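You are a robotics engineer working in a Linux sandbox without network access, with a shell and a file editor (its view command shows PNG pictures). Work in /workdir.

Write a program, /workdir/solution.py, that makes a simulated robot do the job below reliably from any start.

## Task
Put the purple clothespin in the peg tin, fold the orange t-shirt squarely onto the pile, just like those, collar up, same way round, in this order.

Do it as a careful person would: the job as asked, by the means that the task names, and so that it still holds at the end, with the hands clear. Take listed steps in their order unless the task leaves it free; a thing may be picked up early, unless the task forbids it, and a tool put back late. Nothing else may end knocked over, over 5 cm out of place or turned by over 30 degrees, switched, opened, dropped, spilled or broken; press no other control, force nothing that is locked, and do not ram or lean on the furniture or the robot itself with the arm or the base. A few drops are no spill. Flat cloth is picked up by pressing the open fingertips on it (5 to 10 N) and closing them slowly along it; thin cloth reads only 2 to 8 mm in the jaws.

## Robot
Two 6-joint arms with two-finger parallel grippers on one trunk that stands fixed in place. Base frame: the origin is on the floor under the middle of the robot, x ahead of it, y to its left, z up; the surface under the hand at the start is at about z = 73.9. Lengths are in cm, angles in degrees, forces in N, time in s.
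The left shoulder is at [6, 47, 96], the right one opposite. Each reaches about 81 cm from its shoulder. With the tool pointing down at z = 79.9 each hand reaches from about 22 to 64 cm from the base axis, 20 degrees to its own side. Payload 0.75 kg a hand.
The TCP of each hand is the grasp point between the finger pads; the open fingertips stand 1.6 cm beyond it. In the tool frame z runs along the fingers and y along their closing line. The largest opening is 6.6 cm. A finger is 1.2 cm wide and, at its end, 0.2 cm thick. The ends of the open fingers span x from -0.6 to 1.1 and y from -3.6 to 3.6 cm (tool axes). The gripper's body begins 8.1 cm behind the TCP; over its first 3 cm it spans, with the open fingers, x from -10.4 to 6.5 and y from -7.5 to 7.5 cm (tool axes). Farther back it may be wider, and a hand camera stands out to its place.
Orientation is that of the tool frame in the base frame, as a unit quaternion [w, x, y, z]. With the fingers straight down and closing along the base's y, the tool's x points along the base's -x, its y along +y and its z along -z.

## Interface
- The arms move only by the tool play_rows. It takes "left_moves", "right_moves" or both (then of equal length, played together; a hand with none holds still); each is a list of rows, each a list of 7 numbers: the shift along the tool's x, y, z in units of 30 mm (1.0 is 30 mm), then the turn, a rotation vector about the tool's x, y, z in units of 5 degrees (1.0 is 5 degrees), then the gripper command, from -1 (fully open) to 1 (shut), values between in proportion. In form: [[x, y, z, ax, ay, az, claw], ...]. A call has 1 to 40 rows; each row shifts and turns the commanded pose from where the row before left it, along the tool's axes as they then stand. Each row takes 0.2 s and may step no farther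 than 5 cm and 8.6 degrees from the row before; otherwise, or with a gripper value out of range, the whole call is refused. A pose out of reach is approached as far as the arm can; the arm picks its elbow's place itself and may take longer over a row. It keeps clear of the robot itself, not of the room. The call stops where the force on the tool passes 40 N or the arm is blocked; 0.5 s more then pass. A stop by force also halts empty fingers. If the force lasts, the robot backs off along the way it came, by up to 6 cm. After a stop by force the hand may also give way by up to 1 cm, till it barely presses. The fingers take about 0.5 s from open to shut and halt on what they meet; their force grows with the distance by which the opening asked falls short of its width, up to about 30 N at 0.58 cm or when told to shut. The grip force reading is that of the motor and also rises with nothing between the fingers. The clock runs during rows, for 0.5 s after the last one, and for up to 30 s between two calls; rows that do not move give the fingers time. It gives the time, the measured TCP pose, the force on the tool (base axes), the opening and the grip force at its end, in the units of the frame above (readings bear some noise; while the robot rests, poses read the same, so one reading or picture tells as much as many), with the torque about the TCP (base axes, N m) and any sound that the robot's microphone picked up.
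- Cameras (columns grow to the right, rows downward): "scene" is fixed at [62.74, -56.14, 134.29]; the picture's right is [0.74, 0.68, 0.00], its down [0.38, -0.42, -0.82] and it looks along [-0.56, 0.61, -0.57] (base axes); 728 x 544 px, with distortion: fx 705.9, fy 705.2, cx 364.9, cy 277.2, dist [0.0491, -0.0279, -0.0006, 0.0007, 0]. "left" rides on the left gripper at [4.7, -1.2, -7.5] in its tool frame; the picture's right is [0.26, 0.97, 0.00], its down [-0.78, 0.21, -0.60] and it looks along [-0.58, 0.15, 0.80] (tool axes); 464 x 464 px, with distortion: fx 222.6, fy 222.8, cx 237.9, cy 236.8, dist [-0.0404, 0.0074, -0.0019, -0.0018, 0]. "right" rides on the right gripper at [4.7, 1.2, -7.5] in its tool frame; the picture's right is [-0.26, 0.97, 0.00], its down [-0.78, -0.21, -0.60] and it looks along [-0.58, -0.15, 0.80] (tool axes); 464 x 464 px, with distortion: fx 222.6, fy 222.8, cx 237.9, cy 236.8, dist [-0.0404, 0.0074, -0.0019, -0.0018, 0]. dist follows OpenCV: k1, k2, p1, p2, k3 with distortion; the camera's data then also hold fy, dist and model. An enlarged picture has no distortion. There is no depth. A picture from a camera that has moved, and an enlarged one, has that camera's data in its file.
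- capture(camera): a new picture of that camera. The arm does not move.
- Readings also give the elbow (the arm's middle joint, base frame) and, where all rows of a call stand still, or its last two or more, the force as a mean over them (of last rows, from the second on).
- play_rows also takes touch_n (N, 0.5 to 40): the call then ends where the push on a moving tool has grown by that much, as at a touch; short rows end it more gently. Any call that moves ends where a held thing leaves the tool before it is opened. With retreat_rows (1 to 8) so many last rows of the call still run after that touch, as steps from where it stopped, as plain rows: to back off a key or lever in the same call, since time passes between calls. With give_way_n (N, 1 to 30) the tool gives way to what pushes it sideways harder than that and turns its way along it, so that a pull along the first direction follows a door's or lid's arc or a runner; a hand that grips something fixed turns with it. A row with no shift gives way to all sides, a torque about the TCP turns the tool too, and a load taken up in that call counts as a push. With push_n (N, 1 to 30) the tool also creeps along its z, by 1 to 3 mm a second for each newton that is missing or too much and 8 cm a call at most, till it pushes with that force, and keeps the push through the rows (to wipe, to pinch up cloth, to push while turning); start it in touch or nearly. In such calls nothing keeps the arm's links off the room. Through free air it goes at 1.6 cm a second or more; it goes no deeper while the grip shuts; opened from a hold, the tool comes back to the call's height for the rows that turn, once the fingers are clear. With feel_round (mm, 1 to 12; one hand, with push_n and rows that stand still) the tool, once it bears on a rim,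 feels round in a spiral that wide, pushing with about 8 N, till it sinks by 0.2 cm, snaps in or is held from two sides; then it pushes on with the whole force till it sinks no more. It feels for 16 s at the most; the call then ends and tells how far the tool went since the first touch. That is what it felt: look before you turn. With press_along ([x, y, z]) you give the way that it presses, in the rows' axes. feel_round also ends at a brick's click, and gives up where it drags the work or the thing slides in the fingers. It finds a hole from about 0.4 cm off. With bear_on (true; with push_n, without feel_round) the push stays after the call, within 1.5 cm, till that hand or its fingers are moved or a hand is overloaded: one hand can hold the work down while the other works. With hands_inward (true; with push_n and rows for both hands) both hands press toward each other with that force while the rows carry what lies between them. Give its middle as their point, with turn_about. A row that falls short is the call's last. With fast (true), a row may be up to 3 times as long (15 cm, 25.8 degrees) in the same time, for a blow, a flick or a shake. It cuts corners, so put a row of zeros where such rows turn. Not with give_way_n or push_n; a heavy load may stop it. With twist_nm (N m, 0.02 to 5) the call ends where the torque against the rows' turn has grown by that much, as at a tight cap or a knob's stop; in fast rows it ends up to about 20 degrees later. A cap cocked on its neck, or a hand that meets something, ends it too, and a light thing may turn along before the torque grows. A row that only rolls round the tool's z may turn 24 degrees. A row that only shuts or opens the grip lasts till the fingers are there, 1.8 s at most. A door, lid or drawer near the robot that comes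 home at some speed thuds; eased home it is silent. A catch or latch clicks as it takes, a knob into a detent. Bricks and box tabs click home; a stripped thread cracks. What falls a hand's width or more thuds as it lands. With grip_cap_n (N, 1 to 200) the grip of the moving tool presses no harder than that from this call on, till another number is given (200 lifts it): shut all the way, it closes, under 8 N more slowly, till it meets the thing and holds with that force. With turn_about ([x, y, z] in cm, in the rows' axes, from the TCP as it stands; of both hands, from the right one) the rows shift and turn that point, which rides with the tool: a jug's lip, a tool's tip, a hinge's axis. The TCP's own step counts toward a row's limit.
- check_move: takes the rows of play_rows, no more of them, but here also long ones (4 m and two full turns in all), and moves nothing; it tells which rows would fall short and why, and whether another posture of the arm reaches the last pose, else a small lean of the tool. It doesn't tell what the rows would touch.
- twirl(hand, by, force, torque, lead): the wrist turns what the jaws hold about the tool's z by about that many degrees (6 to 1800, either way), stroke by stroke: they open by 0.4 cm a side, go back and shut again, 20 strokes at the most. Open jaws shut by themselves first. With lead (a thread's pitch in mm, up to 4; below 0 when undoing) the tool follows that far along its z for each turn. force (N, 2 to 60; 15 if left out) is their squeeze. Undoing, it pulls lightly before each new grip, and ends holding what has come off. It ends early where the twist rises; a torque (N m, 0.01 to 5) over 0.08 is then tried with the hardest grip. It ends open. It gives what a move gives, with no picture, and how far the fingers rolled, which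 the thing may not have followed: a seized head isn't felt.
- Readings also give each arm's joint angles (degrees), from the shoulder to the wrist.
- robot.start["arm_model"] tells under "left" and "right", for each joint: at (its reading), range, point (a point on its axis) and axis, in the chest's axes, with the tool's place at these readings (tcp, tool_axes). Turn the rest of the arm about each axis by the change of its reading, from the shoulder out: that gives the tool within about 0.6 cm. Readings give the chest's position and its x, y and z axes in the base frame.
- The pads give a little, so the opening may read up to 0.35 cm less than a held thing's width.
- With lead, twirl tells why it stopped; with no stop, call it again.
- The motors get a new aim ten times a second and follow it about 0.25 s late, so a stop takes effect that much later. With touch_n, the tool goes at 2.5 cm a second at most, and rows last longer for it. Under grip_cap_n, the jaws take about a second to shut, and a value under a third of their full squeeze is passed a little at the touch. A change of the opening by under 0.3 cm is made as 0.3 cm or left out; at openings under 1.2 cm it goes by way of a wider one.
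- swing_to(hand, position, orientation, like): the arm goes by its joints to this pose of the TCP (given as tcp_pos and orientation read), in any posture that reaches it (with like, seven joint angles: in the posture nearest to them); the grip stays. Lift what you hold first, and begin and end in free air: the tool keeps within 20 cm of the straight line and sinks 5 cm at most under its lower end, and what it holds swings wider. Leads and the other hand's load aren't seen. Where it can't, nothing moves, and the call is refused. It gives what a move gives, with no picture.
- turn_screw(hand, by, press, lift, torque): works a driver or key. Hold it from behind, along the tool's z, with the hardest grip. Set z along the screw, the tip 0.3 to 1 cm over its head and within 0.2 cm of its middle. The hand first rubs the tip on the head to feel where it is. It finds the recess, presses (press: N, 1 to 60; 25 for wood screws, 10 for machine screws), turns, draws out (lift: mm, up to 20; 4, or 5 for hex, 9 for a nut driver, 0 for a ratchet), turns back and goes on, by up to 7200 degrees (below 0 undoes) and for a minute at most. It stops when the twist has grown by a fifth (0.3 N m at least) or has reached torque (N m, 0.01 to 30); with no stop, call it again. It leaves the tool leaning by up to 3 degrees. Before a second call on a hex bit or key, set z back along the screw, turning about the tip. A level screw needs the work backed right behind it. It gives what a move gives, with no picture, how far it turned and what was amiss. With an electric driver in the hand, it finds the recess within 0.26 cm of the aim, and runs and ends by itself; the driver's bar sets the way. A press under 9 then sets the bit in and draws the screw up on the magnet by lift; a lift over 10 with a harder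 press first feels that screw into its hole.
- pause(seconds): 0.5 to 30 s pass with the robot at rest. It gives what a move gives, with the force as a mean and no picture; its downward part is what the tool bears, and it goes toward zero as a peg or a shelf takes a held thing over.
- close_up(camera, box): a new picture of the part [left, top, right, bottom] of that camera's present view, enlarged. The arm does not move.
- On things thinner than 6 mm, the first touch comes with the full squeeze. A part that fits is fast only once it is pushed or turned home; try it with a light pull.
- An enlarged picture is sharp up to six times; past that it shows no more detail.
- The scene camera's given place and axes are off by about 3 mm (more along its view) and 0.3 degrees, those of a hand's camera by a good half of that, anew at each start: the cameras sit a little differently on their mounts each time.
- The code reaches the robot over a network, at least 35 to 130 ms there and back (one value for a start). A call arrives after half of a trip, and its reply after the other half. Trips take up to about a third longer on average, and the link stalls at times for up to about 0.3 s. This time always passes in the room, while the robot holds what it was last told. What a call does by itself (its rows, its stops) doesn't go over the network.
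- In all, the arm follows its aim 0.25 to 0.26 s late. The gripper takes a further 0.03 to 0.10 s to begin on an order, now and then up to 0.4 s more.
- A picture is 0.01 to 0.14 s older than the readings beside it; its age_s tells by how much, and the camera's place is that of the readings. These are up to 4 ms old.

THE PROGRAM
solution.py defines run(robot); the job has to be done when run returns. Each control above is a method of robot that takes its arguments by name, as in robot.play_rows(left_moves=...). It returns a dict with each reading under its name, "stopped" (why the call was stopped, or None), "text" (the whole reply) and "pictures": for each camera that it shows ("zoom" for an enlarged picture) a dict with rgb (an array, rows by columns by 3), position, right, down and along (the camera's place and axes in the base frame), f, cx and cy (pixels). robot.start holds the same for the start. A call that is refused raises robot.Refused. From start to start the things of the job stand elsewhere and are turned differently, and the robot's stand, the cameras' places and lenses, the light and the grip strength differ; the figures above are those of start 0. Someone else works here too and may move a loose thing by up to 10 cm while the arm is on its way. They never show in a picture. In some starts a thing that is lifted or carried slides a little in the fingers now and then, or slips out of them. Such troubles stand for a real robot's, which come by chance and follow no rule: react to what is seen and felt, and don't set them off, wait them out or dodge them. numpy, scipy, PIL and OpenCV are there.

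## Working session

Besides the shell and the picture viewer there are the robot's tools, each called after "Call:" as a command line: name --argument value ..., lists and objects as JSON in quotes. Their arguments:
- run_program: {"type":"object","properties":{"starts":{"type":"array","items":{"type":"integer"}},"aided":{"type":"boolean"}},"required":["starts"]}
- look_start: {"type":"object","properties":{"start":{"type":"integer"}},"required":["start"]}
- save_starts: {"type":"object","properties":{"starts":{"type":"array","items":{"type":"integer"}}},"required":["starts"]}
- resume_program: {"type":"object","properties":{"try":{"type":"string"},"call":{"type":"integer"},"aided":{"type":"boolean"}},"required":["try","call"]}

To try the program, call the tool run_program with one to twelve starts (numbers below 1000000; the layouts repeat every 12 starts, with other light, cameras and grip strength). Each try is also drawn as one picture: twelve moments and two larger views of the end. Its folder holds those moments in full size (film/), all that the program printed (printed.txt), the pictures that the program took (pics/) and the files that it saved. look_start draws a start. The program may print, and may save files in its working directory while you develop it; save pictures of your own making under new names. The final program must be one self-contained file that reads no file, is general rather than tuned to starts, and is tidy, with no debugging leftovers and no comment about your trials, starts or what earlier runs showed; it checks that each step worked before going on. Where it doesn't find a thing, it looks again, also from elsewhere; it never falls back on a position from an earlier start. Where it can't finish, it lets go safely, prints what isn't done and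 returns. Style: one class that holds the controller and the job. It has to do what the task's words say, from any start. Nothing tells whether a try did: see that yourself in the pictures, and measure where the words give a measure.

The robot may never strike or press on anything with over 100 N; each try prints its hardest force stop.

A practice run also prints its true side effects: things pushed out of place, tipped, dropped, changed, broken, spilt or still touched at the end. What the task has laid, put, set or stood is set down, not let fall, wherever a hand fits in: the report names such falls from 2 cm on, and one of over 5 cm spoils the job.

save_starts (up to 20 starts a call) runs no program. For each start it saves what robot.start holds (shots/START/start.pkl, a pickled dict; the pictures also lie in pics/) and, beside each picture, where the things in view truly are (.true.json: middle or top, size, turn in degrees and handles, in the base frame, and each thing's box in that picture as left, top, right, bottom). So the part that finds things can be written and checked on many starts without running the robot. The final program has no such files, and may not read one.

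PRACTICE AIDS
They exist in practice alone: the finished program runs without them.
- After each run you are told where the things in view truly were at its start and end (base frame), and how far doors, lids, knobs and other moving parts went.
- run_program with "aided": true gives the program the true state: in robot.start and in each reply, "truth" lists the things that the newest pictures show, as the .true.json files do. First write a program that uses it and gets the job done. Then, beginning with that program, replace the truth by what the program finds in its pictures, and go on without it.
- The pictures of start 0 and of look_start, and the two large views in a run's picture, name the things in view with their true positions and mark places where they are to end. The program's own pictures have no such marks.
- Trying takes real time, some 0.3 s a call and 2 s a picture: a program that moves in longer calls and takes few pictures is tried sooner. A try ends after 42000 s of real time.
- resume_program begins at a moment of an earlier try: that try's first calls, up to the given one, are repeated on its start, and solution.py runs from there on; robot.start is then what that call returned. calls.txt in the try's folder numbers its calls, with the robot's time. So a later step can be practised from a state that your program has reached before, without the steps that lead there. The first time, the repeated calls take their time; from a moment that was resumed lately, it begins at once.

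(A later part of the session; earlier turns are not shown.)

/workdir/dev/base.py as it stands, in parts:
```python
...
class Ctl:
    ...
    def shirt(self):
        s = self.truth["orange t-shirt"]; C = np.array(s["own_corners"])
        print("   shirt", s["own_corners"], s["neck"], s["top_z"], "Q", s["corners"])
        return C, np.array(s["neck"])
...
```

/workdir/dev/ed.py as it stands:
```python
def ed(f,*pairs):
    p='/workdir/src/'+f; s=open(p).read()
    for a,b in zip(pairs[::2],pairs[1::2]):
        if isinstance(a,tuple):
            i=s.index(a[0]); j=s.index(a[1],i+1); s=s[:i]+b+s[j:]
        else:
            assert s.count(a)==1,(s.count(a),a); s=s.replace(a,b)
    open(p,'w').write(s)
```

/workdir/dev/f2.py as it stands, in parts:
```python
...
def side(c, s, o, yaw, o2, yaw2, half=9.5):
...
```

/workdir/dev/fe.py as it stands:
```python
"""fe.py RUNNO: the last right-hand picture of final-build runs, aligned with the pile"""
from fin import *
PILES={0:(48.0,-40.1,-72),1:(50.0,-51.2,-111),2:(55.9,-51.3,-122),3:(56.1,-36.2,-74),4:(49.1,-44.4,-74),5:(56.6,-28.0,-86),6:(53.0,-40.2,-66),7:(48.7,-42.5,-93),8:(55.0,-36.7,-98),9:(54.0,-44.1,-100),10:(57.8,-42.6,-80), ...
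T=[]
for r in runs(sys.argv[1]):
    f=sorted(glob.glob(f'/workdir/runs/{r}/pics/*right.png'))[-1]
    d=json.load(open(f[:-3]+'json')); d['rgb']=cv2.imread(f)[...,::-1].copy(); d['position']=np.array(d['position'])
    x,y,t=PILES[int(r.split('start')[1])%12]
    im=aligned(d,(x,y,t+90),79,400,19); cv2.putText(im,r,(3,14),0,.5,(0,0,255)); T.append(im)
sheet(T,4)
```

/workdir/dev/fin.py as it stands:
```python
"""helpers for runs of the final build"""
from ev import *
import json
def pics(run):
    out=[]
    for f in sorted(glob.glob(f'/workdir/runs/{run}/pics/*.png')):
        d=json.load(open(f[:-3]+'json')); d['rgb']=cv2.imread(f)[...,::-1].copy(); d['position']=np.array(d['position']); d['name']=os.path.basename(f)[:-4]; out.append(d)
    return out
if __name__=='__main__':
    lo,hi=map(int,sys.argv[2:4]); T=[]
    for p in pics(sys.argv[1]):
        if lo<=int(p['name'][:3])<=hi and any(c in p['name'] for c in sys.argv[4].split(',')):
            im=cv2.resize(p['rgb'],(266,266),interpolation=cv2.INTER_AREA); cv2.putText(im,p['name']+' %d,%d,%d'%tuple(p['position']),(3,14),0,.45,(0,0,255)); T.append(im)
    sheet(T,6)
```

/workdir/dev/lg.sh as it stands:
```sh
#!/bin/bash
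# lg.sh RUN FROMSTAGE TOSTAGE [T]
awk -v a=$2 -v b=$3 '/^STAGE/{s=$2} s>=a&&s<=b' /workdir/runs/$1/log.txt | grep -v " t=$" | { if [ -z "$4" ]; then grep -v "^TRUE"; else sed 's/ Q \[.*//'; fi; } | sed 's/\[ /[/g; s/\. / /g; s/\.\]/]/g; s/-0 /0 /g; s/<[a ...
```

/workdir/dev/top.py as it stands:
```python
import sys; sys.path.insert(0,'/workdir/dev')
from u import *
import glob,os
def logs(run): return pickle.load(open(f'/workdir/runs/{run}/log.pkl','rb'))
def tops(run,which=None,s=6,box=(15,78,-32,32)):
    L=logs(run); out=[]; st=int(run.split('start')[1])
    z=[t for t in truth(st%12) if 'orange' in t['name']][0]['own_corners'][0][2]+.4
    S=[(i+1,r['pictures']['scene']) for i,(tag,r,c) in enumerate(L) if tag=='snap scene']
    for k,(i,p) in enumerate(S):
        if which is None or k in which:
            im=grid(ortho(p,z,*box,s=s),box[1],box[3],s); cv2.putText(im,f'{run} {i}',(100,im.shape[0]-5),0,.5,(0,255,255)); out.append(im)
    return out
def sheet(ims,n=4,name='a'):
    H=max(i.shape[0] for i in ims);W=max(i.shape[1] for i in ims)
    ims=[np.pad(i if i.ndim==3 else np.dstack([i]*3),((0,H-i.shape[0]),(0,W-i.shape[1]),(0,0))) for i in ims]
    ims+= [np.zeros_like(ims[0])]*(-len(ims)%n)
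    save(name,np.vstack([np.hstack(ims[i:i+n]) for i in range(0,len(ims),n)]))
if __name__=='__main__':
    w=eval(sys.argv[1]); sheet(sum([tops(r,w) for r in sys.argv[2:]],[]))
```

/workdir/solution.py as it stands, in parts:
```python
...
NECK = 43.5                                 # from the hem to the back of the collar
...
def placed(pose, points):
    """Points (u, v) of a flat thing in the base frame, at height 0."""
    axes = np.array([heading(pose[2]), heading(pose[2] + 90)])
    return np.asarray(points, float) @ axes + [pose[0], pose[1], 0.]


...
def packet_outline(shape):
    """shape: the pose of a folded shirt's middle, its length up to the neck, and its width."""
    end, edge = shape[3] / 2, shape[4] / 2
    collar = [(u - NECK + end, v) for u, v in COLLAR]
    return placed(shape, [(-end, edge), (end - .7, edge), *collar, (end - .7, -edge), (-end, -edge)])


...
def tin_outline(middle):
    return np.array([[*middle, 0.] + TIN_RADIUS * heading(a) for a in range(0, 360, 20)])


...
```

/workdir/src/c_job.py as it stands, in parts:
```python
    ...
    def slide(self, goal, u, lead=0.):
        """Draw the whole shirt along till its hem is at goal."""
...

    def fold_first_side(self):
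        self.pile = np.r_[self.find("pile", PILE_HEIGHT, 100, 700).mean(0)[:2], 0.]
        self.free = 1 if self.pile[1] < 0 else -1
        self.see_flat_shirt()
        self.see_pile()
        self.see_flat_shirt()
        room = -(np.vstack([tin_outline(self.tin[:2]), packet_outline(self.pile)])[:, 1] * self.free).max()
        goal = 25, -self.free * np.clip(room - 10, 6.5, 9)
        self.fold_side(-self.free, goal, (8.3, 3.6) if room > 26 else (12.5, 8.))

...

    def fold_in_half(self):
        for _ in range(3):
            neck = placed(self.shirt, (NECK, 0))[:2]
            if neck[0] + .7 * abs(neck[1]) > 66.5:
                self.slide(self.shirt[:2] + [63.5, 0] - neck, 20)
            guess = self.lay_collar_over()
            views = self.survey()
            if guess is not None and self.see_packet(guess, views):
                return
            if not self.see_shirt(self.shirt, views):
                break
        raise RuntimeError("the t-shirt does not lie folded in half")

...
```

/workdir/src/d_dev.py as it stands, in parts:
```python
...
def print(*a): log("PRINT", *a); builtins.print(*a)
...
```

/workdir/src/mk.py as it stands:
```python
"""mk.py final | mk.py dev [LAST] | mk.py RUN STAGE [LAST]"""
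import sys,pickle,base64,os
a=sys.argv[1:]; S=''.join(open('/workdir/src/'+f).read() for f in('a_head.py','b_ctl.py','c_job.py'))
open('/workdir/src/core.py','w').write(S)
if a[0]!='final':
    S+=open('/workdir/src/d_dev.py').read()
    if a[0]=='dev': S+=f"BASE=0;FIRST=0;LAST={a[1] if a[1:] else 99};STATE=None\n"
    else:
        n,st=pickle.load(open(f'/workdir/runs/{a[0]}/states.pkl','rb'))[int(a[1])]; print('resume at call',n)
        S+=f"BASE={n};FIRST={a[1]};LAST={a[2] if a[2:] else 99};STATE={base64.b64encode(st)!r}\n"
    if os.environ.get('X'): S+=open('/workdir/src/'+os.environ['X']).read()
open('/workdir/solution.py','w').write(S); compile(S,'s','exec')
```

View /workdir/pics/a.png

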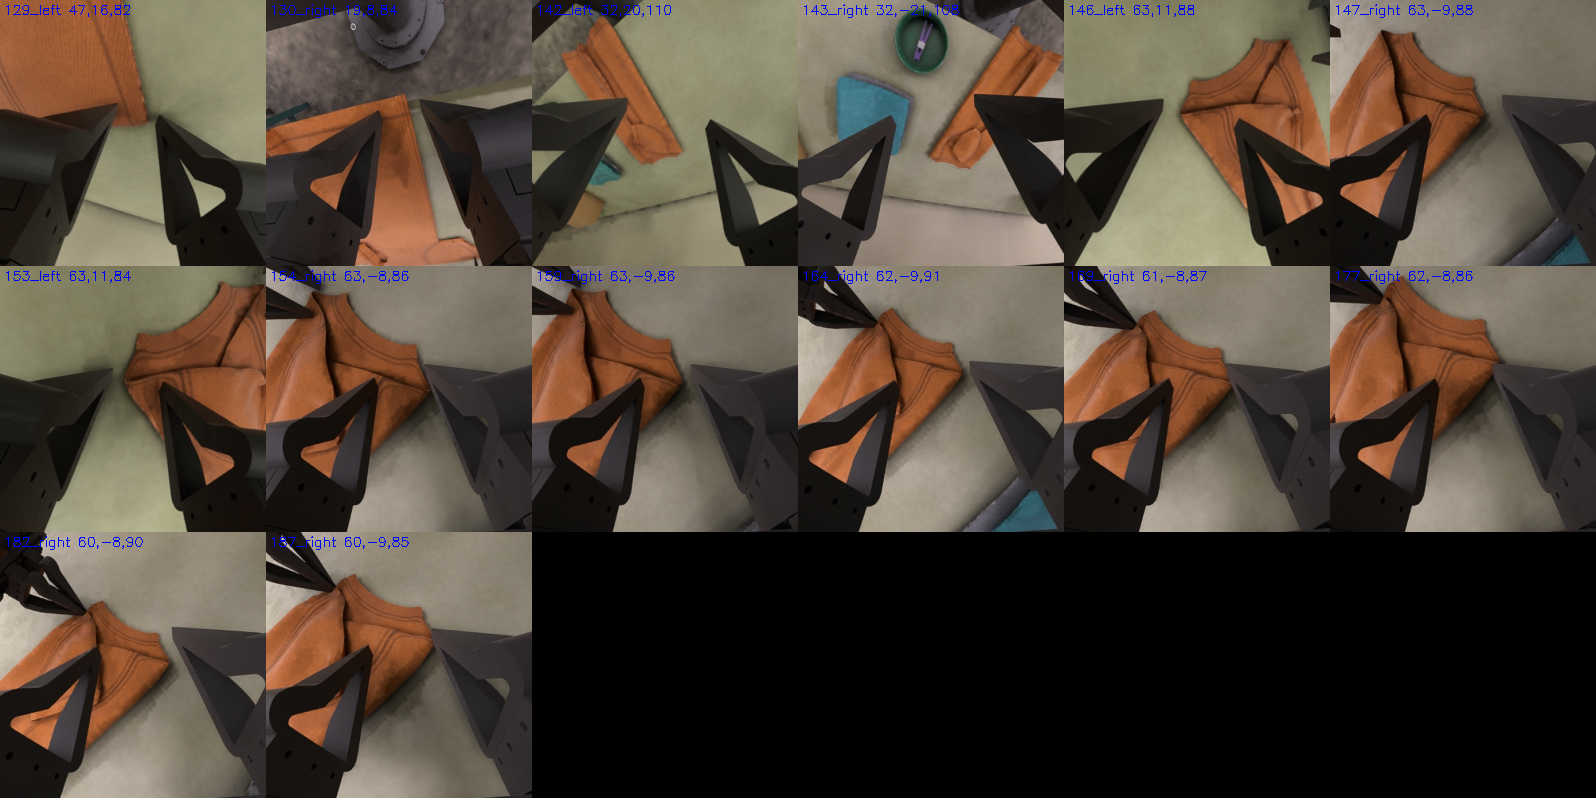

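```bash
cd /workdir/dev && cp ../solution.py /workdir/dev/final_060.py && python3 - <<'EOF'
from ed import ed
ed('c_job.py',
'''        room = -(np.vstack([tin_outline(self.tin[:2]), packet_outline(self.pile)])[:, 1] * self.free).max()
''','''        room = self.room_beside(tin_outline(self.tin[:2]), packet_outline(self.pile))
''',
'''    def fold_first_side(self):
''','''    def room_beside(self, *outlines):
        """How far the nearest of these lies from the middle line, on the pile's side."""
        return -(np.vstack(outlines)[:, 1] * self.free).max()

    def fold_first_side(self):
''',
'''    def fold_in_half(self):
        for _ in range(3):
            neck = placed(self.shirt, (NECK, 0))[:2]
            if neck[0] + .7 * abs(neck[1]) > 66.5:
                self.slide(self.shirt[:2] + [63.5, 0] - neck, 20)
''','''    def fold_in_half(self):
        """The shoulders must lie in reach, and so far aside that the leaning gripper clears the pile."""
        aside = 22 - self.room_beside(packet_outline(self.pile))
        y = max(aside + 1, 0)
        for _ in range(3):
            neck = placed(self.shirt, (NECK, 0))[:2]
            if neck[0] + .7 * abs(neck[1]) > 66.5 or neck[1] * self.free < aside:
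                self.slide(self.shirt[:2] + [63.5 - .6 * y, y * self.free] - neck, 23)
''')
EOF
cd /workdir && python3 src/mk.py 056_start655373 3 3; grep "FIT pile" runs/056_start655373/log.txt runs/055_start333329/log.txt runs/051_start2405/log.txt
```

```text
resume at call 126
runs/056_start655373/log.txt:FIT pile [ 56.2 -28.4 4.3 20.9 18.2] cov 0.94 out 0.00 guess [ 56.4 -28.3 3.7]
runs/056_start655373/log.txt:FIT pile [ 56.1 -28.6 4.8 20.9 18.3] cov 0.95 out 0.00 guess [ 56.5 -28.7 5. ]
runs/055_start333329/log.txt:FIT pile [ 56.3 -28.5 4.9 20.9 18.1] cov 0.94 out 0.00 guess [ 56.5 -28.4 4.8]
runs/055_start333329/log.txt:FIT pile [ 56.3 -28.4 4.9 20.8 18.1] cov 0.94 out 0.00 guess [ 56.7 -28.5 4.9]
runs/051_start2405/log.txt:FIT pile [ 56.1 -28.5 6.2 21. 18.2] cov 0.94 out 0.00 guess [ 56.4 -28.3 4.9]
runs/051_start2405/log.txt:FIT pile [ 56. -29.3 7.4 21. 18.3] cov 0.93 out 0.00 guess [ 56.3 -29.3 7.3]
```

Call:
resume_program --try "056_start655373" --call 126 --aided true

```text
start 655373: the program ran to its end; ended at 200 s after 35 calls; force stops 0; side effects: none; picture: runs/061_start655373/film.png
truly, at the start (base frame, cm): purple clothespin middle [26.3, 36.7, 74.9], turned -52.0 degrees; peg tin top [33.4, -22.3, 74.8], turned -174.0 degrees; orange t-shirt middle [49.7, 8.4, 74.6], its own corners (two of the hem, then the upper outer ends) [[28.3, -10.5, 74.6], [25.0, 22.7, 74.6], [58.6, 34.6, 74.7], [63.6, -15.6, 74.7]], the middle of its top edge [69.8, 10.4, 74.6], 100% lying open; clothespin jaw middle [25.8, 36.1, 74.9], turned to -0.0 degrees (shut 0.0, open 14.0); peg tin middle [33.4, -22.3, 76.4], turned -84.0 degrees
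truly, at the end (base frame, cm): purple clothespin middle [33.1, -22.3, 75.3], turned 0.0 degrees; peg tin top [33.4, -22.3, 74.8], turned -174.0 degrees; orange t-shirt middle [40.5, 4.4, 75.7], its own corners (two of the hem, then the upper outer ends) [[35.3, 3.5, 75.4], [34.4, 6.2, 75.3], [35.0, -0.2, 75.5], [34.8, 8.6, 75.8]], the middle of its top edge [28.2, 4.4, 74.6], 29% lying open; peg tin middle [33.4, -22.3, 76.4], turned -84.0 degrees; clothespin jaw middle [33.2, -23.1, 75.3], turned to -0.0 degrees (shut 0.0, open 14.0); folded child t-shirt middle [56.6, -28.0, 77.5], turned -86.0 degrees; folded child t-shirt middle [56.4, -27.9, 75.4], turned -89.0 degrees
truly, parts that move: clothespin jaw turns from 0 (shut) to 14 (open) degrees: -0 at the start, -0 to 1.1 on the way, -0 at the end
```

```bash
cd /workdir/dev && r=$(basename $(ls -d ../runs/061_*)); ./lg.sh $r 3 3 T | awk '!(/^TRUE orange/ && n++%3)' | cut -c1-190; python3 fv.py $r
```

```text
STAGE 3 fold_in_half call 126 table 74.6 squint [-3.1 -0.8 -0.2] [0.7 -1.2 0.1] w=0
127 approach t=156.5 | l [43.4 1.2 77.3] d=[0.6 0 0.9] l=4 F=[0 1 0] g=2.16/0
TRUE purple clothespin [33.1, -22.3, 75.3] 0.0
TRUE orange t-shirt mid [43.9, 1.6, 75.0] own [[22.2 0.2 75.7] [21.1 3.3 75.7] [55.2 -4.5 76.1] [55.7 5.9 75.8]] neck [63.7, 1.5, 74.6] top 76.9
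TRUE peg tin [33.4, -22.3, 76.4] -84.0
TRUE folded child t-shirt [56.4, -27.9, 75.4] -89.0
TRUE folded child t-shirt [56.6, -28.0, 77.5] -86.0
128 press t=158.1 | l [43.4 1.3 75.6] d=[0.5 0.1 -1.5] l=4 F=[0 1 0] g=2.16/0
129 press t=159.4 | l [43.4 1.3 74.8] d=[0.5 0.1 -0.3] l=4 F=[0 1 0] g=2.16/0
130 press t=160.7 | l [43.5 1.2 74.4] d=[0.6 0 0.1] l=4 F=[-2 3 6] g=2.16/0
131 drag t=162.3 | l [40.5 4.8 74.4] d=[0.6 -0.6 0.5] l=4 F=[3 -4 6] g=2.14/0
TRUE orange t-shirt mid [41.5, 4.4, 74.9] own [[21.3 1.8 72.3] [19.9 5.2 72.4] [52.1 -1.3 76.1] [53 9 75.8]] neck [60.9, 4.3, 74.6] top 76.9
132 rise t=163.5 | l [39.6 5.8 82 ] d=[-0.3 0.4 -1.6] l=2 F=[0 -1 -1] g=2.16/0
133 survey t=165.6 | l [37.2 18.6 100 ] d=[0.2 -0.4 0.4] l=1 F=[2 -2 0] g=6.54/0 | r [37.2 -18.9 99.7] d=[0.2 0.1 0.1] l=1 F=[1 1 0] g=6.59/0
FIT shirt [16.6 4.3 0.6 -1 7.9 9.4 1 8.3 9.2] cov 1.00 out 0.00 guess [17.4 3.9 0.6]
137 approach t=171.4 | l [58.3 12.8 78.7] d=[0.1 0.2 0.8] l=33 F=[-1 2 0] g=5.95/0 | r [58.7 -3.1 78.6] d=[0.4 0.1 0.7] l=33 F=[-2 -2 2] g=6.0/0
LM [0.4 -0.2]
LM [-0.4 0 ]
140 pinch t=173.1 | l [58.6 12.7 76.4] d=[0 0.3 0 ] l=32 F=[-3 2 1] g=3.95/0 | r [58.4 -3 76.9] d=[0.5 0.2 0.5] l=33 F=[1 0 0] g=4.0/0
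141 settle t=173.9 | r [57.6 -3.6 75.3] d=[0.2 -0.2 -1.4] l=32 F=[3 3 -1] g=4.0/0
TRUE orange t-shirt mid [41.2, 4.8, 74.8] own [[21.3 2.1 71.9] [19.9 5.7 71.8] [51.8 -0.9 76.1] [52.6 9.5 75.8]] neck [60.5, 4.8, 74.6] top 76.9
142 settle t=174.7 | r [57.9 -3.2 76.1] d=[0.2 -0.1 0.2] l=33 F=[-3 -2 1] g=4.0/0
143 press t=176.4 | l [58.6 12.5 75 ] d=[0 0.1 -1.4] l=32 F=[-3 1 2] g=3.95/0 | r [57.8 -3 74.9] d=[0.1 0 -1 ] l=33 F=[-4 -3 1] g=4.0/0
144 press t=177.6 | l [58.6 12.5 74.3] d=[0.2 0.2 -0.1] l=32 F=[-4 3 3] g=3.94/0 | r [57.9 -2.8 74.7] d=[0.4 0 0.3] l=33 F=[-4 -5 5] g=3.98/0
TRUE orange t-shirt mid [41.2, 4.8, 74.8] own [[21.3 2.1 71.9] [19.9 5.7 71.8] [51.9 -0.9 76 ] [52.6 9.5 75.8]] neck [60.5, 4.9, 74.6] top 76.9
145 press t=179.0 | l [58.6 12.5 74.3] d=[0.3 0.3 0.5] l=33 F=[-6 5 8] g=3.94/0
LM [-0.1 0.2]
LM [0 0.1]
148 pinch t=181.1 | l [58.6 11.9 74.3] d=[0.3 -0.3 0.6] l=34 F=[-4 2 6] g=0.27/33 | r [57.9 -2.3 74.7] d=[0.5 0.5 0.6] l=34 F=[-1 -1 5] g=0.26/33
149 pinch t=182.8 | l [58.1 12.2 74.5] d=[-0.5 0.3 -2.2] l=31 F=[0 -1 -1] g=0.27/33 | r [57.7 -2.4 75.5] d=[-0.2 0 -1.7] l=32 F=[-2 -1 0] g=0.26/33
TRUE orange t-shirt mid [42.1, 4.7, 74.9] own [[21.4 2.8 72.3] [20 6.1 72.8] [53.8 -0.4 76 ] [54.1 9.4 75.6]] neck [60.8, 5.2, 75.5] top 76.6
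150 lay_collar_over t=185.3 | l [68.3 11.5 87.1] d=[-0.1 -0.7 0.8] l=37 F=[-5 2 0] g=0.27/34 | r [68.4 -2 87 ] d=[-0.2 0.4 0.3] l=55 F=[-4 -3 1] g=0.26/33
151 carry t=189.3 | l [38.3 12 83.4] d=[0.4 0.1 -0.1] l=33 F=[3 -1 -2] g=0.26/33 | r [38.4 -2.8 83.6] d=[0.3 -0.1 -0.3] l=34 F=[3 3 -2] g=0.24/33
TRUE orange t-shirt mid [44.4, 4.6, 77.0] own [[35.6 3.6 75.6] [34.7 6.1 75.9] [39.3 0.2 75.8] [40.6 8.9 78.7]] neck [35.9, 4.8, 83.7] top 86.2
LM [2.6 0 ]
LM [2.6 0.1]
154 carry t=191.8 | l [30.4 11.5 77.6] d=[0.7 -0.1 1.3] l=36 F=[1 -1 1] g=0.26/33 | r [30.5 -2.8 77.9] d=[0.6 0.3 1.3] l=37 F=[1 0 1] g=0.24/33
155 settle t=192.7 | l [29.8 11.5 76.2] d=[0.6 -0.1 0.1] l=36 F=[0 1 1] g=0.26/33 | r [30.1 -3 76.8] d=[0.7 0.3 0.3] l=37 F=[1 0 0] g=0.24/33
156 let_go t=195.1 | l [27.2 12.9 79.4] d=[0.5 0.1 -0.8] l=36 F=[1 -2 -2] g=1.55/0 | r [27.4 -4.6 79.7] d=[0.5 0 -0.9] l=36 F=[1 2 -3] g=1.63/0
TRUE orange t-shirt mid [40.5, 4.4, 75.7] own [[35.3 3.5 75.4] [34.4 6.2 75.3] [35 -0.2 75.5] [34.8 8.6 75.8]] neck [28.2, 4.4, 74.6] top 77.6
157 rise t=195.9 | l [26.9 13.2 82.9] d=[0.2 0.3 -0.7] l=36 F=[0 0 -1] g=1.55/0 | r [27.1 -4.9 82.7] d=[0.2 -0.3 -0.8] l=36 F=[0 0 -1] g=1.63/0
158 survey t=199.2 | l [37 19.3 99.1] d=[0 0.3 -0.5] l=1 F=[-2 1 -1] g=6.58/0 | r [37 -18.9 98.6] d=[0 0.1 -1 ] l=2 F=[0 1 -2] g=6.56/0
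FIT shirt [40.5 4.3 180.3 21.9 17.6] cov 1.00 out 0.00 guess [38.8 4.3 180.6]
```

View /workdir/pics/a.png

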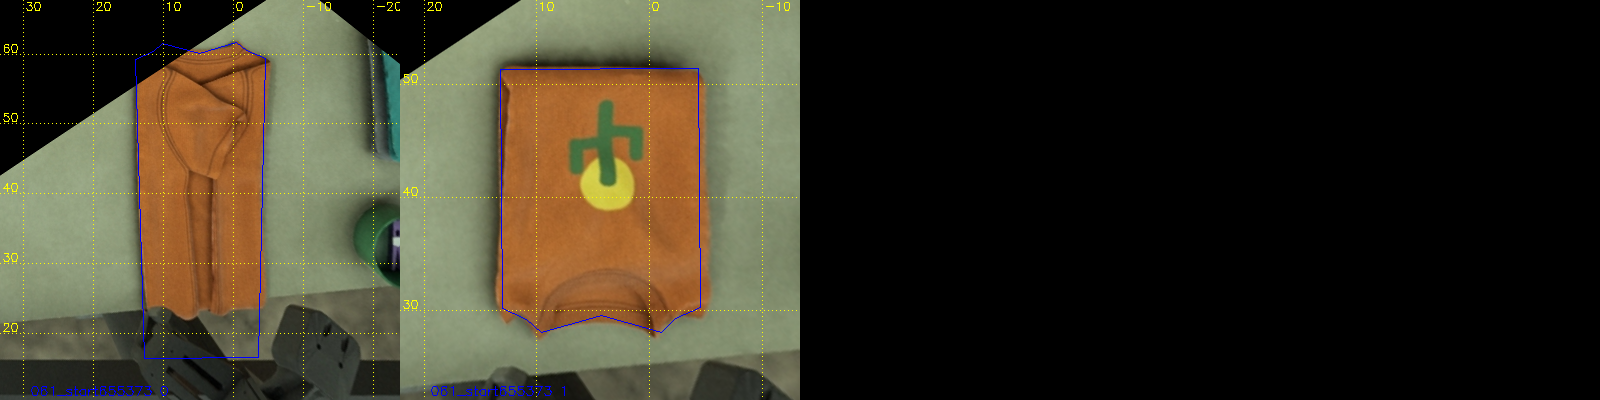

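```bash
cd /workdir && python3 src/mk.py final && md5sum solution.py && awk 'length>120' solution.py | wc -l && python3 -c "
print([n%12 for n in [141029,272405,853121,64809,505521,967802,380163,729064,156714,611875,298424,834910]])"
```

```text
33f3d5eb75cd50e5264bdaef2ba9b82e  solution.py
0
[5, 5, 5, 9, 9, 2, 3, 4, 6, 7, 8, 10]
```

Call:
run_program --starts '[141029,272405,853121,64809,505521,967802,380163,729064,156714,611875,298424,834910]'

```text
start 141029: the program ran to its end; ended at 290 s after 223 calls; force stops 0; side effects: none; picture: runs/062_start141029/film.png
truly, at the start (base frame, cm): purple clothespin middle [26.3, 36.7, 74.4], turned -52.0 degrees; peg tin top [33.4, -22.3, 74.4], turned -174.0 degrees; orange t-shirt middle [49.7, 8.4, 74.2], its own corners (two of the hem, then the upper outer ends) [[28.3, -10.5, 74.1], [25.0, 22.7, 74.1], [58.6, 34.6, 74.2], [63.6, -15.6, 74.2]], the middle of its top edge [69.8, 10.4, 74.1], 100% lying open; peg tin middle [33.4, -22.3, 75.9], turned -84.0 degrees; clothespin jaw middle [25.8, 36.1, 74.4], turned to -0.0 degrees (shut 0.0, open 14.0); folded child t-shirt middle [56.6, -28.0, 77.0], turned -86.0 degrees; folded child t-shirt middle [56.4, -27.9, 74.9], turned -89.0 degrees; mending carton middle [63.7, 68.8, 79.9], turned -90.0 degrees
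truly, at the end (base frame, cm): purple clothespin middle [33.2, -22.0, 74.8], turned 0.0 degrees; orange t-shirt middle [55.6, -27.7, 79.3], its own corners (two of the hem, then the upper outer ends) [[62.3, -25.3, 79.0], [62.2, -27.5, 78.9], [59.7, -22.9, 79.0], [62.4, -31.5, 79.8]], the middle of its top edge [67.8, -26.8, 78.7], 28% lying open; folded child t-shirt middle [56.6, -28.1, 77.0], turned -86.0 degrees; folded child t-shirt middle [56.4, -27.9, 74.9], turned -89.0 degrees; peg tin middle [33.4, -22.3, 75.9], turned -84.0 degrees; clothespin jaw middle [33.3, -22.8, 74.8], turned to -0.0 degrees (shut 0.0, open 14.0); rag carton middle [76.1, -58.6, 79.9], turned -79.0 degrees
truly, parts that move: clothespin jaw turns from 0 (shut) to 14 (open) degrees: -0 at the start, -0 to 1.1 on the way, -0 at the end

start 272405: the program ran to its end; ended at 278 s after 212 calls; force stops 0; side effects: none; picture: runs/062_start272405/film.png
truly, at the start (base frame, cm): purple clothespin middle [26.3, 36.7, 75.3], turned -52.0 degrees; peg tin top [33.4, -22.3, 75.3], turned -174.0 degrees; orange t-shirt middle [49.7, 8.4, 75.1], its own corners (two of the hem, then the upper outer ends) [[28.3, -10.5, 75.0], [25.0, 22.7, 75.0], [58.6, 34.6, 75.1], [63.6, -15.6, 75.1]], the middle of its top edge [69.8, 10.4, 75.0], 100% lying open; clothespin jaw middle [25.8, 36.1, 75.3], turned to -0.0 degrees (shut 0.0, open 14.0); peg tin middle [33.4, -22.3, 76.8], turned -84.0 degrees
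truly, at the end (base frame, cm): purple clothespin middle [33.5, -22.1, 75.7], turned 1.0 degrees; peg tin top [33.4, -22.3, 75.3], turned -174.0 degrees; orange t-shirt middle [56.3, -28.4, 80.3], its own corners (two of the hem, then the upper outer ends) [[63.0, -25.4, 80.0], [62.3, -27.5, 79.7], [57.3, -27.1, 79.7], [61.9, -32.1, 80.6]], the middle of its top edge [66.3, -27.1, 79.2], 26% lying open; folded child t-shirt middle [56.6, -28.0, 77.9], turned -86.0 degrees; folded child t-shirt middle [56.4, -27.9, 75.8], turned -89.0 degrees; peg tin middle [33.4, -22.3, 76.8], turned -84.0 degrees; clothespin jaw middle [33.6, -22.9, 75.7], turned to -0.0 degrees (shut 0.0, open 14.0); rag carton middle [76.1, -58.6, 80.8], turned -79.0 degrees
truly, parts that move: clothespin jaw turns from 0 (shut) to 14 (open) degrees: -0 at the start, -0 to -0 on the way, -0 at the end

start 853121: the program ran to its end; ended at 274 s after 210 calls; force stops 0; side effects: none; picture: runs/062_start853121/film.png
truly, at the start (base frame, cm): purple clothespin middle [26.3, 36.7, 73.8], turned -52.0 degrees; peg tin top [33.4, -22.3, 73.7], turned -174.0 degrees; orange t-shirt middle [49.7, 8.4, 73.5], its own corners (two of the hem, then the upper outer ends) [[28.3, -10.5, 73.5], [25.0, 22.7, 73.5], [58.6, 34.6, 73.6], [63.6, -15.6, 73.6]], the middle of its top edge [69.8, 10.4, 73.5], 100% lying open; peg tin middle [33.4, -22.3, 75.3], turned -84.0 degrees; clothespin jaw middle [25.8, 36.1, 73.8], turned to -0.0 degrees (shut 0.0, open 14.0); folded child t-shirt middle [56.6, -28.0, 76.4], turned -86.0 degrees; folded child t-shirt middle [56.4, -27.9, 74.3], turned -89.0 degrees
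truly, at the end (base frame, cm): purple clothespin middle [33.4, -21.9, 74.2], turned 0.0 degrees; peg tin top [33.4, -22.3, 73.7], turned -174.0 degrees; orange t-shirt middle [56.2, -27.5, 78.7], its own corners (two of the hem, then the upper outer ends) [[62.4, -26.7, 78.5], [62.8, -28.5, 78.4], [60.9, -21.4, 78.3], [63.7, -32.4, 79.9]], the middle of its top edge [66.9, -26.2, 77.8], 26% lying open; folded child t-shirt middle [56.6, -28.0, 76.4], turned -86.0 degrees; folded child t-shirt middle [56.4, -27.9, 74.3], turned -89.0 degrees; peg tin middle [33.4, -22.3, 75.3], turned -84.0 degrees; clothespin jaw middle [33.5, -22.7, 74.2], turned to -0.0 degrees (shut 0.0, open 14.0); rag carton middle [76.1, -58.6, 79.3], turned -79.0 degrees
truly, parts that move: clothespin jaw turns from 0 (shut) to 14 (open) degrees: -0 at the start, -0 to 1.2 on the way, -0 at the end

start 64809: the program ran to its end; ended at 342 s after 263 calls; force stops 0; side effects: none; picture: runs/062_start64809/film.png
truly, at the start (base frame, cm): purple clothespin middle [38.7, 24.7, 73.7], turned -160.0 degrees; peg tin top [31.1, -35.1, 73.7], turned -177.0 degrees; orange t-shirt middle [43.0, -3.7, 73.5], its own corners (two of the hem, then the upper outer ends) [[21.6, -22.5, 73.4], [18.4, 10.6, 73.5], [52.0, 22.5, 73.5], [56.9, -27.7, 73.6]], the middle of its top edge [63.2, -1.8, 73.4], 100% lying open; peg tin middle [31.1, -35.1, 75.3], turned -87.0 degrees; clothespin jaw middle [38.3, 25.4, 73.7], turned to -0.0 degrees (shut 0.0, open 14.0); folded child t-shirt middle [54.0, -44.1, 76.4], turned -100.0 degrees; folded child t-shirt middle [53.8, -43.8, 74.3], turned -103.0 degrees
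truly, at the end (base frame, cm): purple clothespin middle [31.5, -34.9, 74.1], turned 176.0 degrees; peg tin top [31.1, -35.1, 73.7], turned -177.0 degrees; orange t-shirt middle [52.8, -44.3, 78.8], its own corners (two of the hem, then the upper outer ends) [[57.8, -45.1, 78.2], [58.4, -48.2, 78.3], [58.9, -38.8, 78.7], [58.6, -50.2, 79.7]], the middle of its top edge [63.8, -46.4, 78.0], 25% lying open; folded child t-shirt middle [54.0, -44.1, 76.4], turned -100.0 degrees; folded child t-shirt middle [53.8, -43.8, 74.3], turned -103.0 degrees; peg tin middle [31.1, -35.1, 75.3], turned -87.0 degrees; clothespin jaw middle [31.4, -34.1, 74.1], turned to -0.0 degrees (shut 0.0, open 14.0); mending carton middle [55.5, 57.1, 79.3], turned -89.0 degrees; rag carton middle [69.4, -70.1, 79.3], turned -79.0 degrees
truly, parts that move: clothespin jaw turns from 0 (shut) to 14 (open) degrees: -0 at the start, -0 to -0 on the way, -0 at the end

start 505521: the program ran to its end; ended at 263 s after 206 calls; force stops 0; side effects: none; picture: runs/062_start505521/film.png
truly, at the start (base frame, cm): purple clothespin middle [38.7, 24.7, 74.4], turned -160.0 degrees; peg tin top [31.1, -35.1, 74.3], turned -177.0 degrees; orange t-shirt middle [43.0, -3.7, 74.1], its own corners (two of the hem, then the upper outer ends) [[21.6, -22.5, 74.1], [18.4, 10.6, 74.1], [52.0, 22.5, 74.2], [56.9, -27.7, 74.2]], the middle of its top edge [63.2, -1.8, 74.1], 100% lying open; clothespin jaw middle [38.3, 25.4, 74.4], turned to -0.0 degrees (shut 0.0, open 14.0); peg tin middle [31.1, -35.1, 75.9], turned -87.0 degrees
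truly, at the end (base frame, cm): purple clothespin middle [31.2, -35.0, 74.8], turned 176.0 degrees; peg tin top [31.1, -35.1, 74.3], turned -177.0 degrees; orange t-shirt middle [53.5, -43.8, 79.4], its own corners (two of the hem, then the upper outer ends) [[60.5, -44.3, 78.9], [59.2, -48.4, 79.0], [57.0, -40.2, 78.9], [58.8, -49.5, 79.8]], the middle of its top edge [65.4, -45.2, 78.1], 28% lying open; folded child t-shirt middle [54.0, -44.1, 77.0], turned -100.0 degrees; folded child t-shirt middle [53.8, -43.8, 74.9], turned -103.0 degrees; peg tin middle [31.1, -35.1, 75.9], turned -87.0 degrees; clothespin jaw middle [31.2, -34.2, 74.8], turned to -0.0 degrees (shut 0.0, open 14.0); mending carton middle [55.5, 57.1, 79.9], turned -89.0 degrees; rag carton middle [69.4, -70.1, 79.9], turned -79.0 degrees
truly, parts that move: clothespin jaw turns from 0 (shut) to 14 (open) degrees: -0 at the start, -0 to -0 on the way, -0 at the end

start 967802: the program ran to its end; ended at 245 s after 189 calls; force stops 0; side effects: none; picture: runs/062_start967802/film.png
truly, at the start (base frame, cm): purple clothespin middle [38.0, 25.7, 75.2], turned -161.0 degrees; peg tin top [33.8, -42.2, 75.1], turned 170.0 degrees; orange t-shirt middle [47.2, -10.3, 74.9], its own corners (two of the hem, then the upper outer ends) [[22.8, -25.1, 74.9], [25.5, 8.1, 74.9], [60.6, 13.9, 75.0], [56.6, -36.4, 75.0]], the middle of its top edge [67.4, -12.0, 74.8], 100% lying open; peg tin middle [33.8, -42.2, 76.7], turned -100.0 degrees; clothespin jaw middle [37.7, 26.4, 75.2], turned to -0.0 degrees (shut 0.0, open 14.0); folded child t-shirt middle [55.9, -51.4, 77.8], turned -122.0 degrees; folded child t-shirt middle [55.8, -50.5, 75.7], turned -125.0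 degrees
truly, at the end (base frame, cm): purple clothespin middle [33.5, -42.4, 75.6], turned -180.0 degrees; peg tin top [33.8, -42.2, 75.1], turned 170.0 degrees; orange t-shirt middle [55.2, -51.1, 80.2], its own corners (two of the hem, then the upper outer ends) [[62.4, -52.3, 79.6], [59.9, -55.5, 80.4], [62.8, -49.5, 79.9], [58.1, -59.2, 81.6]], the middle of its top edge [63.3, -55.3, 79.0], 26% lying open; folded child t-shirt middle [55.9, -51.4, 77.8], turned -122.0 degrees; folded child t-shirt middle [55.8, -50.5, 75.7], turned -125.0 degrees; peg tin middle [33.8, -42.2, 76.7], turned -100.0 degrees; clothespin jaw middle [33.5, -41.6, 75.6], turned to -0.0 degrees (shut 0.0, open 14.0); rag carton middle [60.1, -81.5, 80.7], turned -90.0 degrees; mending carton middle [71.9, 45.9, 80.7], turned -100.0 degrees
truly, parts that move: clothespin jaw turns from 0 (shut) to 14 (open) degrees: -0 at the start, -0 to -0 on the way, -0 at the end

start 380163: the program ran to its end; ended at 270 s after 214 calls; force stops 0; side effects: none; picture: runs/062_start380163/film.png
truly, at the start (base frame, cm): purple clothespin middle [31.1, 38.0, 74.4], turned 16.0 degrees; peg tin top [30.7, -22.7, 74.4], turned 176.0 degrees; orange t-shirt middle [48.1, 8.2, 74.2], its own corners (two of the hem, then the upper outer ends) [[25.9, -9.7, 74.1], [24.0, 23.5, 74.2], [58.1, 34.1, 74.3], [61.0, -16.3, 74.3]], the middle of its top edge [68.3, 9.4, 74.1], 100% lying open; clothespin jaw middle [31.4, 37.2, 74.4], turned to -0.0 degrees (shut 0.0, open 14.0); peg tin middle [30.7, -22.7, 76.0], turned -94.0 degrees
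truly, at the end (base frame, cm): purple clothespin middle [30.7, -22.4, 74.8], turned -1.0 degrees; peg tin top [30.7, -22.8, 74.4], turned 176.0 degrees; orange t-shirt middle [55.2, -36.5, 79.3], its own corners (two of the hem, then the upper outer ends) [[60.7, -32.0, 79.1], [62.2, -36.5, 79.0], [57.4, -31.1, 79.0], [62.5, -40.8, 80.5]], the middle of its top edge [67.2, -33.7, 78.3], 28% lying open; folded child t-shirt middle [56.1, -36.2, 77.1], turned -74.0 degrees; folded child t-shirt middle [56.0, -35.3, 75.0], turned -76.0 degrees; peg tin middle [30.7, -22.8, 76.0], turned -94.0 degrees; clothespin jaw middle [30.8, -23.2, 74.8], turned to -0.0 degrees (shut 0.0, open 14.0); rag carton middle [70.5, -61.6, 80.0], turned -82.0 degrees
truly, parts that move: clothespin jaw turns from 0 (shut) to 14 (open) degrees: -0 at the start, -0 to -0 on the way, -0 at the end

start 729064: the program ran to its end; ended at 293 s after 218 calls; force stops 0; side effects: none; picture: runs/062_start729064/film.png
truly, at the start (base frame, cm): purple clothespin middle [37.2, 35.0, 74.0], turned -107.0 degrees; peg tin top [27.3, -31.2, 73.9], turned -174.0 degrees; orange t-shirt middle [44.5, -4.2, 73.7], its own corners (two of the hem, then the upper outer ends) [[21.8, -21.6, 73.7], [20.8, 11.7, 73.7], [55.1, 21.4, 73.8], [56.7, -29.0, 73.8]], the middle of its top edge [64.7, -3.5, 73.7], 100% lying open; peg tin middle [27.3, -31.2, 75.5], turned -84.0 degrees; clothespin jaw middle [36.4, 35.2, 74.0], turned to -0.0 degrees (shut 0.0, open 14.0); folded child t-shirt middle [49.1, -44.4, 76.6], turned -74.0 degrees; folded child t-shirt middle [48.9, -43.5, 74.5], turned -77.0 degrees
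truly, at the end (base frame, cm): purple clothespin middle [26.9, -31.1, 74.4], turned -4.0 degrees; peg tin top [27.3, -31.2, 73.9], turned -174.0 degrees; orange t-shirt middle [48.8, -44.1, 78.9], its own corners (two of the hem, then the upper outer ends) [[55.2, -41.4, 79.0], [56.0, -43.7, 78.6], [53.7, -37.9, 78.6], [55.6, -47.4, 79.4]], the middle of its top edge [59.7, -40.6, 77.8], 27% lying open; folded child t-shirt middle [49.1, -44.4, 76.6], turned -74.0 degrees; folded child t-shirt middle [48.9, -43.5, 74.5], turned -77.0 degrees; peg tin middle [27.3, -31.2, 75.5], turned -84.0 degrees; clothespin jaw middle [26.9, -31.9, 74.4], turned to -0.0 degrees (shut 0.0, open 14.0); mending carton middle [62.5, 55.8, 79.5], turned -93.0 degrees; rag carton middle [66.6, -72.2, 79.5], turned -83.0 degrees
truly, parts that move: clothespin jaw turns from 0 (shut) to 14 (open) degrees: -0 at the start, -0 to -0 on the way, -0 at the end

start 156714: the program ran to its end; ended at 252 s after 201 calls; force stops 0; side effects: none; picture: runs/062_start156714/film.png
truly, at the start (base frame, cm): purple clothespin middle [44.2, 34.0, 75.5], turned -143.0 degrees; peg tin top [24.6, -33.2, 75.4], turned 168.0 degrees; orange t-shirt middle [45.9, 3.0, 75.2], its own corners (two of the hem, then the upper outer ends) [[23.6, -14.9, 75.2], [21.8, 18.4, 75.2], [56.0, 28.8, 75.3], [58.7, -21.6, 75.3]], the middle of its top edge [66.1, 4.1, 75.2], 100% lying open; clothespin jaw middle [43.6, 34.6, 75.5], turned to -0.0 degrees (shut 0.0, open 14.0); peg tin middle [24.6, -33.2, 77.0], turned -102.0 degrees
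truly, at the end (base frame, cm): purple clothespin middle [24.0, -33.3, 75.9], turned -178.0 degrees; peg tin top [24.6, -33.2, 75.4], turned 168.0 degrees; orange t-shirt middle [52.6, -41.1, 80.4], its own corners (two of the hem, then the upper outer ends) [[58.3, -37.3, 80.0], [59.4, -41.2, 80.0], [55.3, -33.8, 80.1], [60.4, -44.1, 81.2]], the middle of its top edge [63.8, -36.1, 79.1], 28% lying open; folded child t-shirt middle [53.0, -40.2, 78.1], turned -66.0 degrees; folded child t-shirt middle [52.7, -40.0, 76.0], turned -68.0 degrees; rag carton middle [62.4, -66.3, 81.0], turned -84.0 degrees; peg tin middle [24.6, -33.2, 77.0], turned -102.0 degrees; clothespin jaw middle [23.9, -32.5, 75.9], turned to -0.0 degrees (shut 0.0, open 14.0); mending carton middle [61.0, 61.7, 81.0], turned -94.0 degrees
truly, parts that move: clothespin jaw turns from 0 (shut) to 14 (open) degrees: -0 at the start, -0 to -0 on the way, -0 at the end

start 611875: the program ran to its end; ended at 264 s after 210 calls; force stops 0; side effects: none; picture: runs/062_start611875/film.png
truly, at the start (base frame, cm): purple clothespin middle [34.4, 32.3, 75.0], turned 114.0 degrees; peg tin top [26.0, -37.4, 75.0], turned 167.0 degrees; orange t-shirt middle [43.0, 0.4, 74.8], its own corners (two of the hem, then the upper outer ends) [[19.7, -16.0, 74.7], [20.1, 17.3, 74.8], [54.8, 25.5, 74.8], [54.2, -25.0, 74.9]], the middle of its top edge [63.3, 0.2, 74.7], 100% lying open; clothespin jaw middle [35.1, 32.8, 75.0], turned to -0.0 degrees (shut 0.0, open 14.0); peg tin middle [26.0, -37.4, 76.6], turned -103.0 degrees; folded child t-shirt middle [48.7, -42.5, 77.7], turned -93.0 degrees; folded child t-shirt middle [48.5, -42.4, 75.6], turned -95.0 degrees
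truly, at the end (base frame, cm): purple clothespin middle [25.8, -37.0, 75.4], turned -176.0 degrees; orange t-shirt middle [47.9, -42.5, 79.9], its own corners (two of the hem, then the upper outer ends) [[55.8, -40.2, 80.0], [54.8, -44.8, 79.6], [51.2, -41.6, 79.2], [54.1, -45.7, 80.3]], the middle of its top edge [59.7, -42.8, 78.9], 30% lying open; folded child t-shirt middle [48.7, -42.5, 77.7], turned -93.0 degrees; folded child t-shirt middle [48.5, -42.4, 75.6], turned -95.0 degrees; peg tin middle [26.0, -37.4, 76.6], turned -103.0 degrees; clothespin jaw middle [25.7, -36.2, 75.4], turned to -0.0 degrees (shut 0.0, open 14.0); rag carton middle [63.3, -71.3, 80.6], turned -85.0 degrees; mending carton middle [63.0, 56.7, 80.6], turned -95.0 degrees
truly, parts that move: clothespin jaw turns from 0 (shut) to 14 (open) degrees: -0 at the start, -0 to -0 on the way, -0 at the end

start 298424: the program ran to its end; ended at 334 s after 266 calls; force stops 0; side effects: none; picture: runs/062_start298424/film.png
truly, at the start (base frame, cm): purple clothespin middle [28.4, 46.8, 73.7], turned -62.0 degrees; peg tin top [30.3, -25.0, 73.7], turned 168.0 degrees; orange t-shirt middle [50.4, 11.2, 73.5], its own corners (two of the hem, then the upper outer ends) [[29.0, -7.8, 73.4], [25.6, 25.4, 73.4], [59.2, 37.5, 73.5], [64.4, -12.8, 73.5]], the middle of its top edge [70.5, 13.3, 73.4], 100% lying open; clothespin jaw middle [27.7, 46.4, 73.7], turned to -0.0 degrees (shut 0.0, open 14.0); peg tin middle [30.3, -25.0, 75.2], turned -102.0 degrees
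truly, at the end (base frame, cm): purple clothespin middle [30.1, -24.5, 73.9], turned 1.0 degrees; peg tin top [30.3, -25.0, 73.7], turned 168.0 degrees; orange t-shirt middle [52.7, -36.8, 78.6], its own corners (two of the hem, then the upper outer ends) [[60.6, -34.9, 78.2], [58.1, -38.7, 78.2], [60.2, -33.2, 78.7], [56.0, -44.4, 79.4]], the middle of its top edge [64.9, -38.6, 77.6], 27% lying open; folded child t-shirt middle [55.0, -36.7, 76.3], turned -98.0 degrees; folded child t-shirt middle [54.9, -36.9, 74.2], turned -100.0 degrees; peg tin middle [30.3, -25.0, 75.2], turned -102.0 degrees; clothespin jaw middle [30.2, -24.5, 74.7], turned to -0.0 degrees (shut 0.0, open 14.0); rag carton middle [66.7, -62.3, 79.2], turned -84.0 degrees; mending carton middle [64.0, 65.7, 79.2], turned -94.0 degrees
truly, parts that move: clothespin jaw turns from 0 (shut) to 14 (open) degrees: -0 at the start, -0 to -0 on the way, -0 at the end

start 834910: the program ran to its end; ended at 266 s after 206 calls; force stops 0; side effects: none; picture: runs/062_start834910/film.png
truly, at the start (base frame, cm): purple clothespin middle [29.5, 20.2, 74.0], turned 17.0 degrees; peg tin top [32.9, -38.8, 74.0], turned -163.0 degrees; orange t-shirt middle [49.9, 0.9, 73.8], its own corners (two of the hem, then the upper outer ends) [[26.9, -15.9, 73.7], [26.6, 17.4, 73.8], [61.2, 26.2, 73.9], [61.6, -24.3, 73.9]], the middle of its top edge [70.2, 1.0, 73.7], 100% lying open; peg tin middle [32.9, -38.8, 75.6], turned -73.0 degrees; clothespin jaw middle [29.8, 19.5, 74.0], turned to -0.0 degrees (shut 0.0, open 14.0); folded child t-shirt middle [57.8, -42.6, 76.7], turned -80.0 degrees; folded child t-shirt middle [57.8, -41.7, 74.6], turned -83.0 degrees
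truly, at the end (base frame, cm): purple clothespin middle [32.8, -37.5, 74.4], turned 9.0 degrees; peg tin top [32.9, -38.8, 74.0], turned -163.0 degrees; orange t-shirt middle [57.3, -42.9, 79.0], its own corners (two of the hem, then the upper outer ends) [[63.3, -39.0, 79.0], [64.3, -44.6, 78.8], [61.5, -37.8, 78.8], [63.9, -46.5, 79.8]], the middle of its top edge [67.5, -41.1, 77.9], 27% lying open; folded child t-shirt middle [57.8, -42.6, 76.7], turned -80.0 degrees; folded child t-shirt middle [57.8, -41.7, 74.6], turned -83.0 degrees; peg tin middle [32.9, -38.8, 75.6], turned -73.0 degrees; clothespin jaw middle [33.0, -38.3, 74.4], turned to -0.0 degrees (shut 0.0, open 14.0); rag carton middle [68.8, -70.0, 79.6], turned -84.0 degrees; mending carton middle [67.9, 58.0, 79.6], turned -95.0 degrees
truly, parts that move: clothespin jaw turns from 0 (shut) to 14 (open) degrees: -0 at the start, -0 to 2.4 on the way, -0 at the end
```

```bash
cd /workdir/dev && md5sum ../solution.py && wc -c ../runs/062_*/printed.txt | tail -13 && python3 fe.py 062
```

```text
33f3d5eb75cd50e5264bdaef2ba9b82e  ../solution.py
0 ../runs/062_start141029/printed.txt
0 ../runs/062_start156714/printed.txt
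0 ../runs/062_start272405/printed.txt
0 ../runs/062_start298424/printed.txt
0 ../runs/062_start380163/printed.txt
0 ../runs/062_start505521/printed.txt
0 ../runs/062_start611875/printed.txt
0 ../runs/062_start64809/printed.txt
0 ../runs/062_start729064/printed.txt
0 ../runs/062_start834910/printed.txt
0 ../runs/062_start853121/printed.txt
0 ../runs/062_start967802/printed.txt
0 total
```

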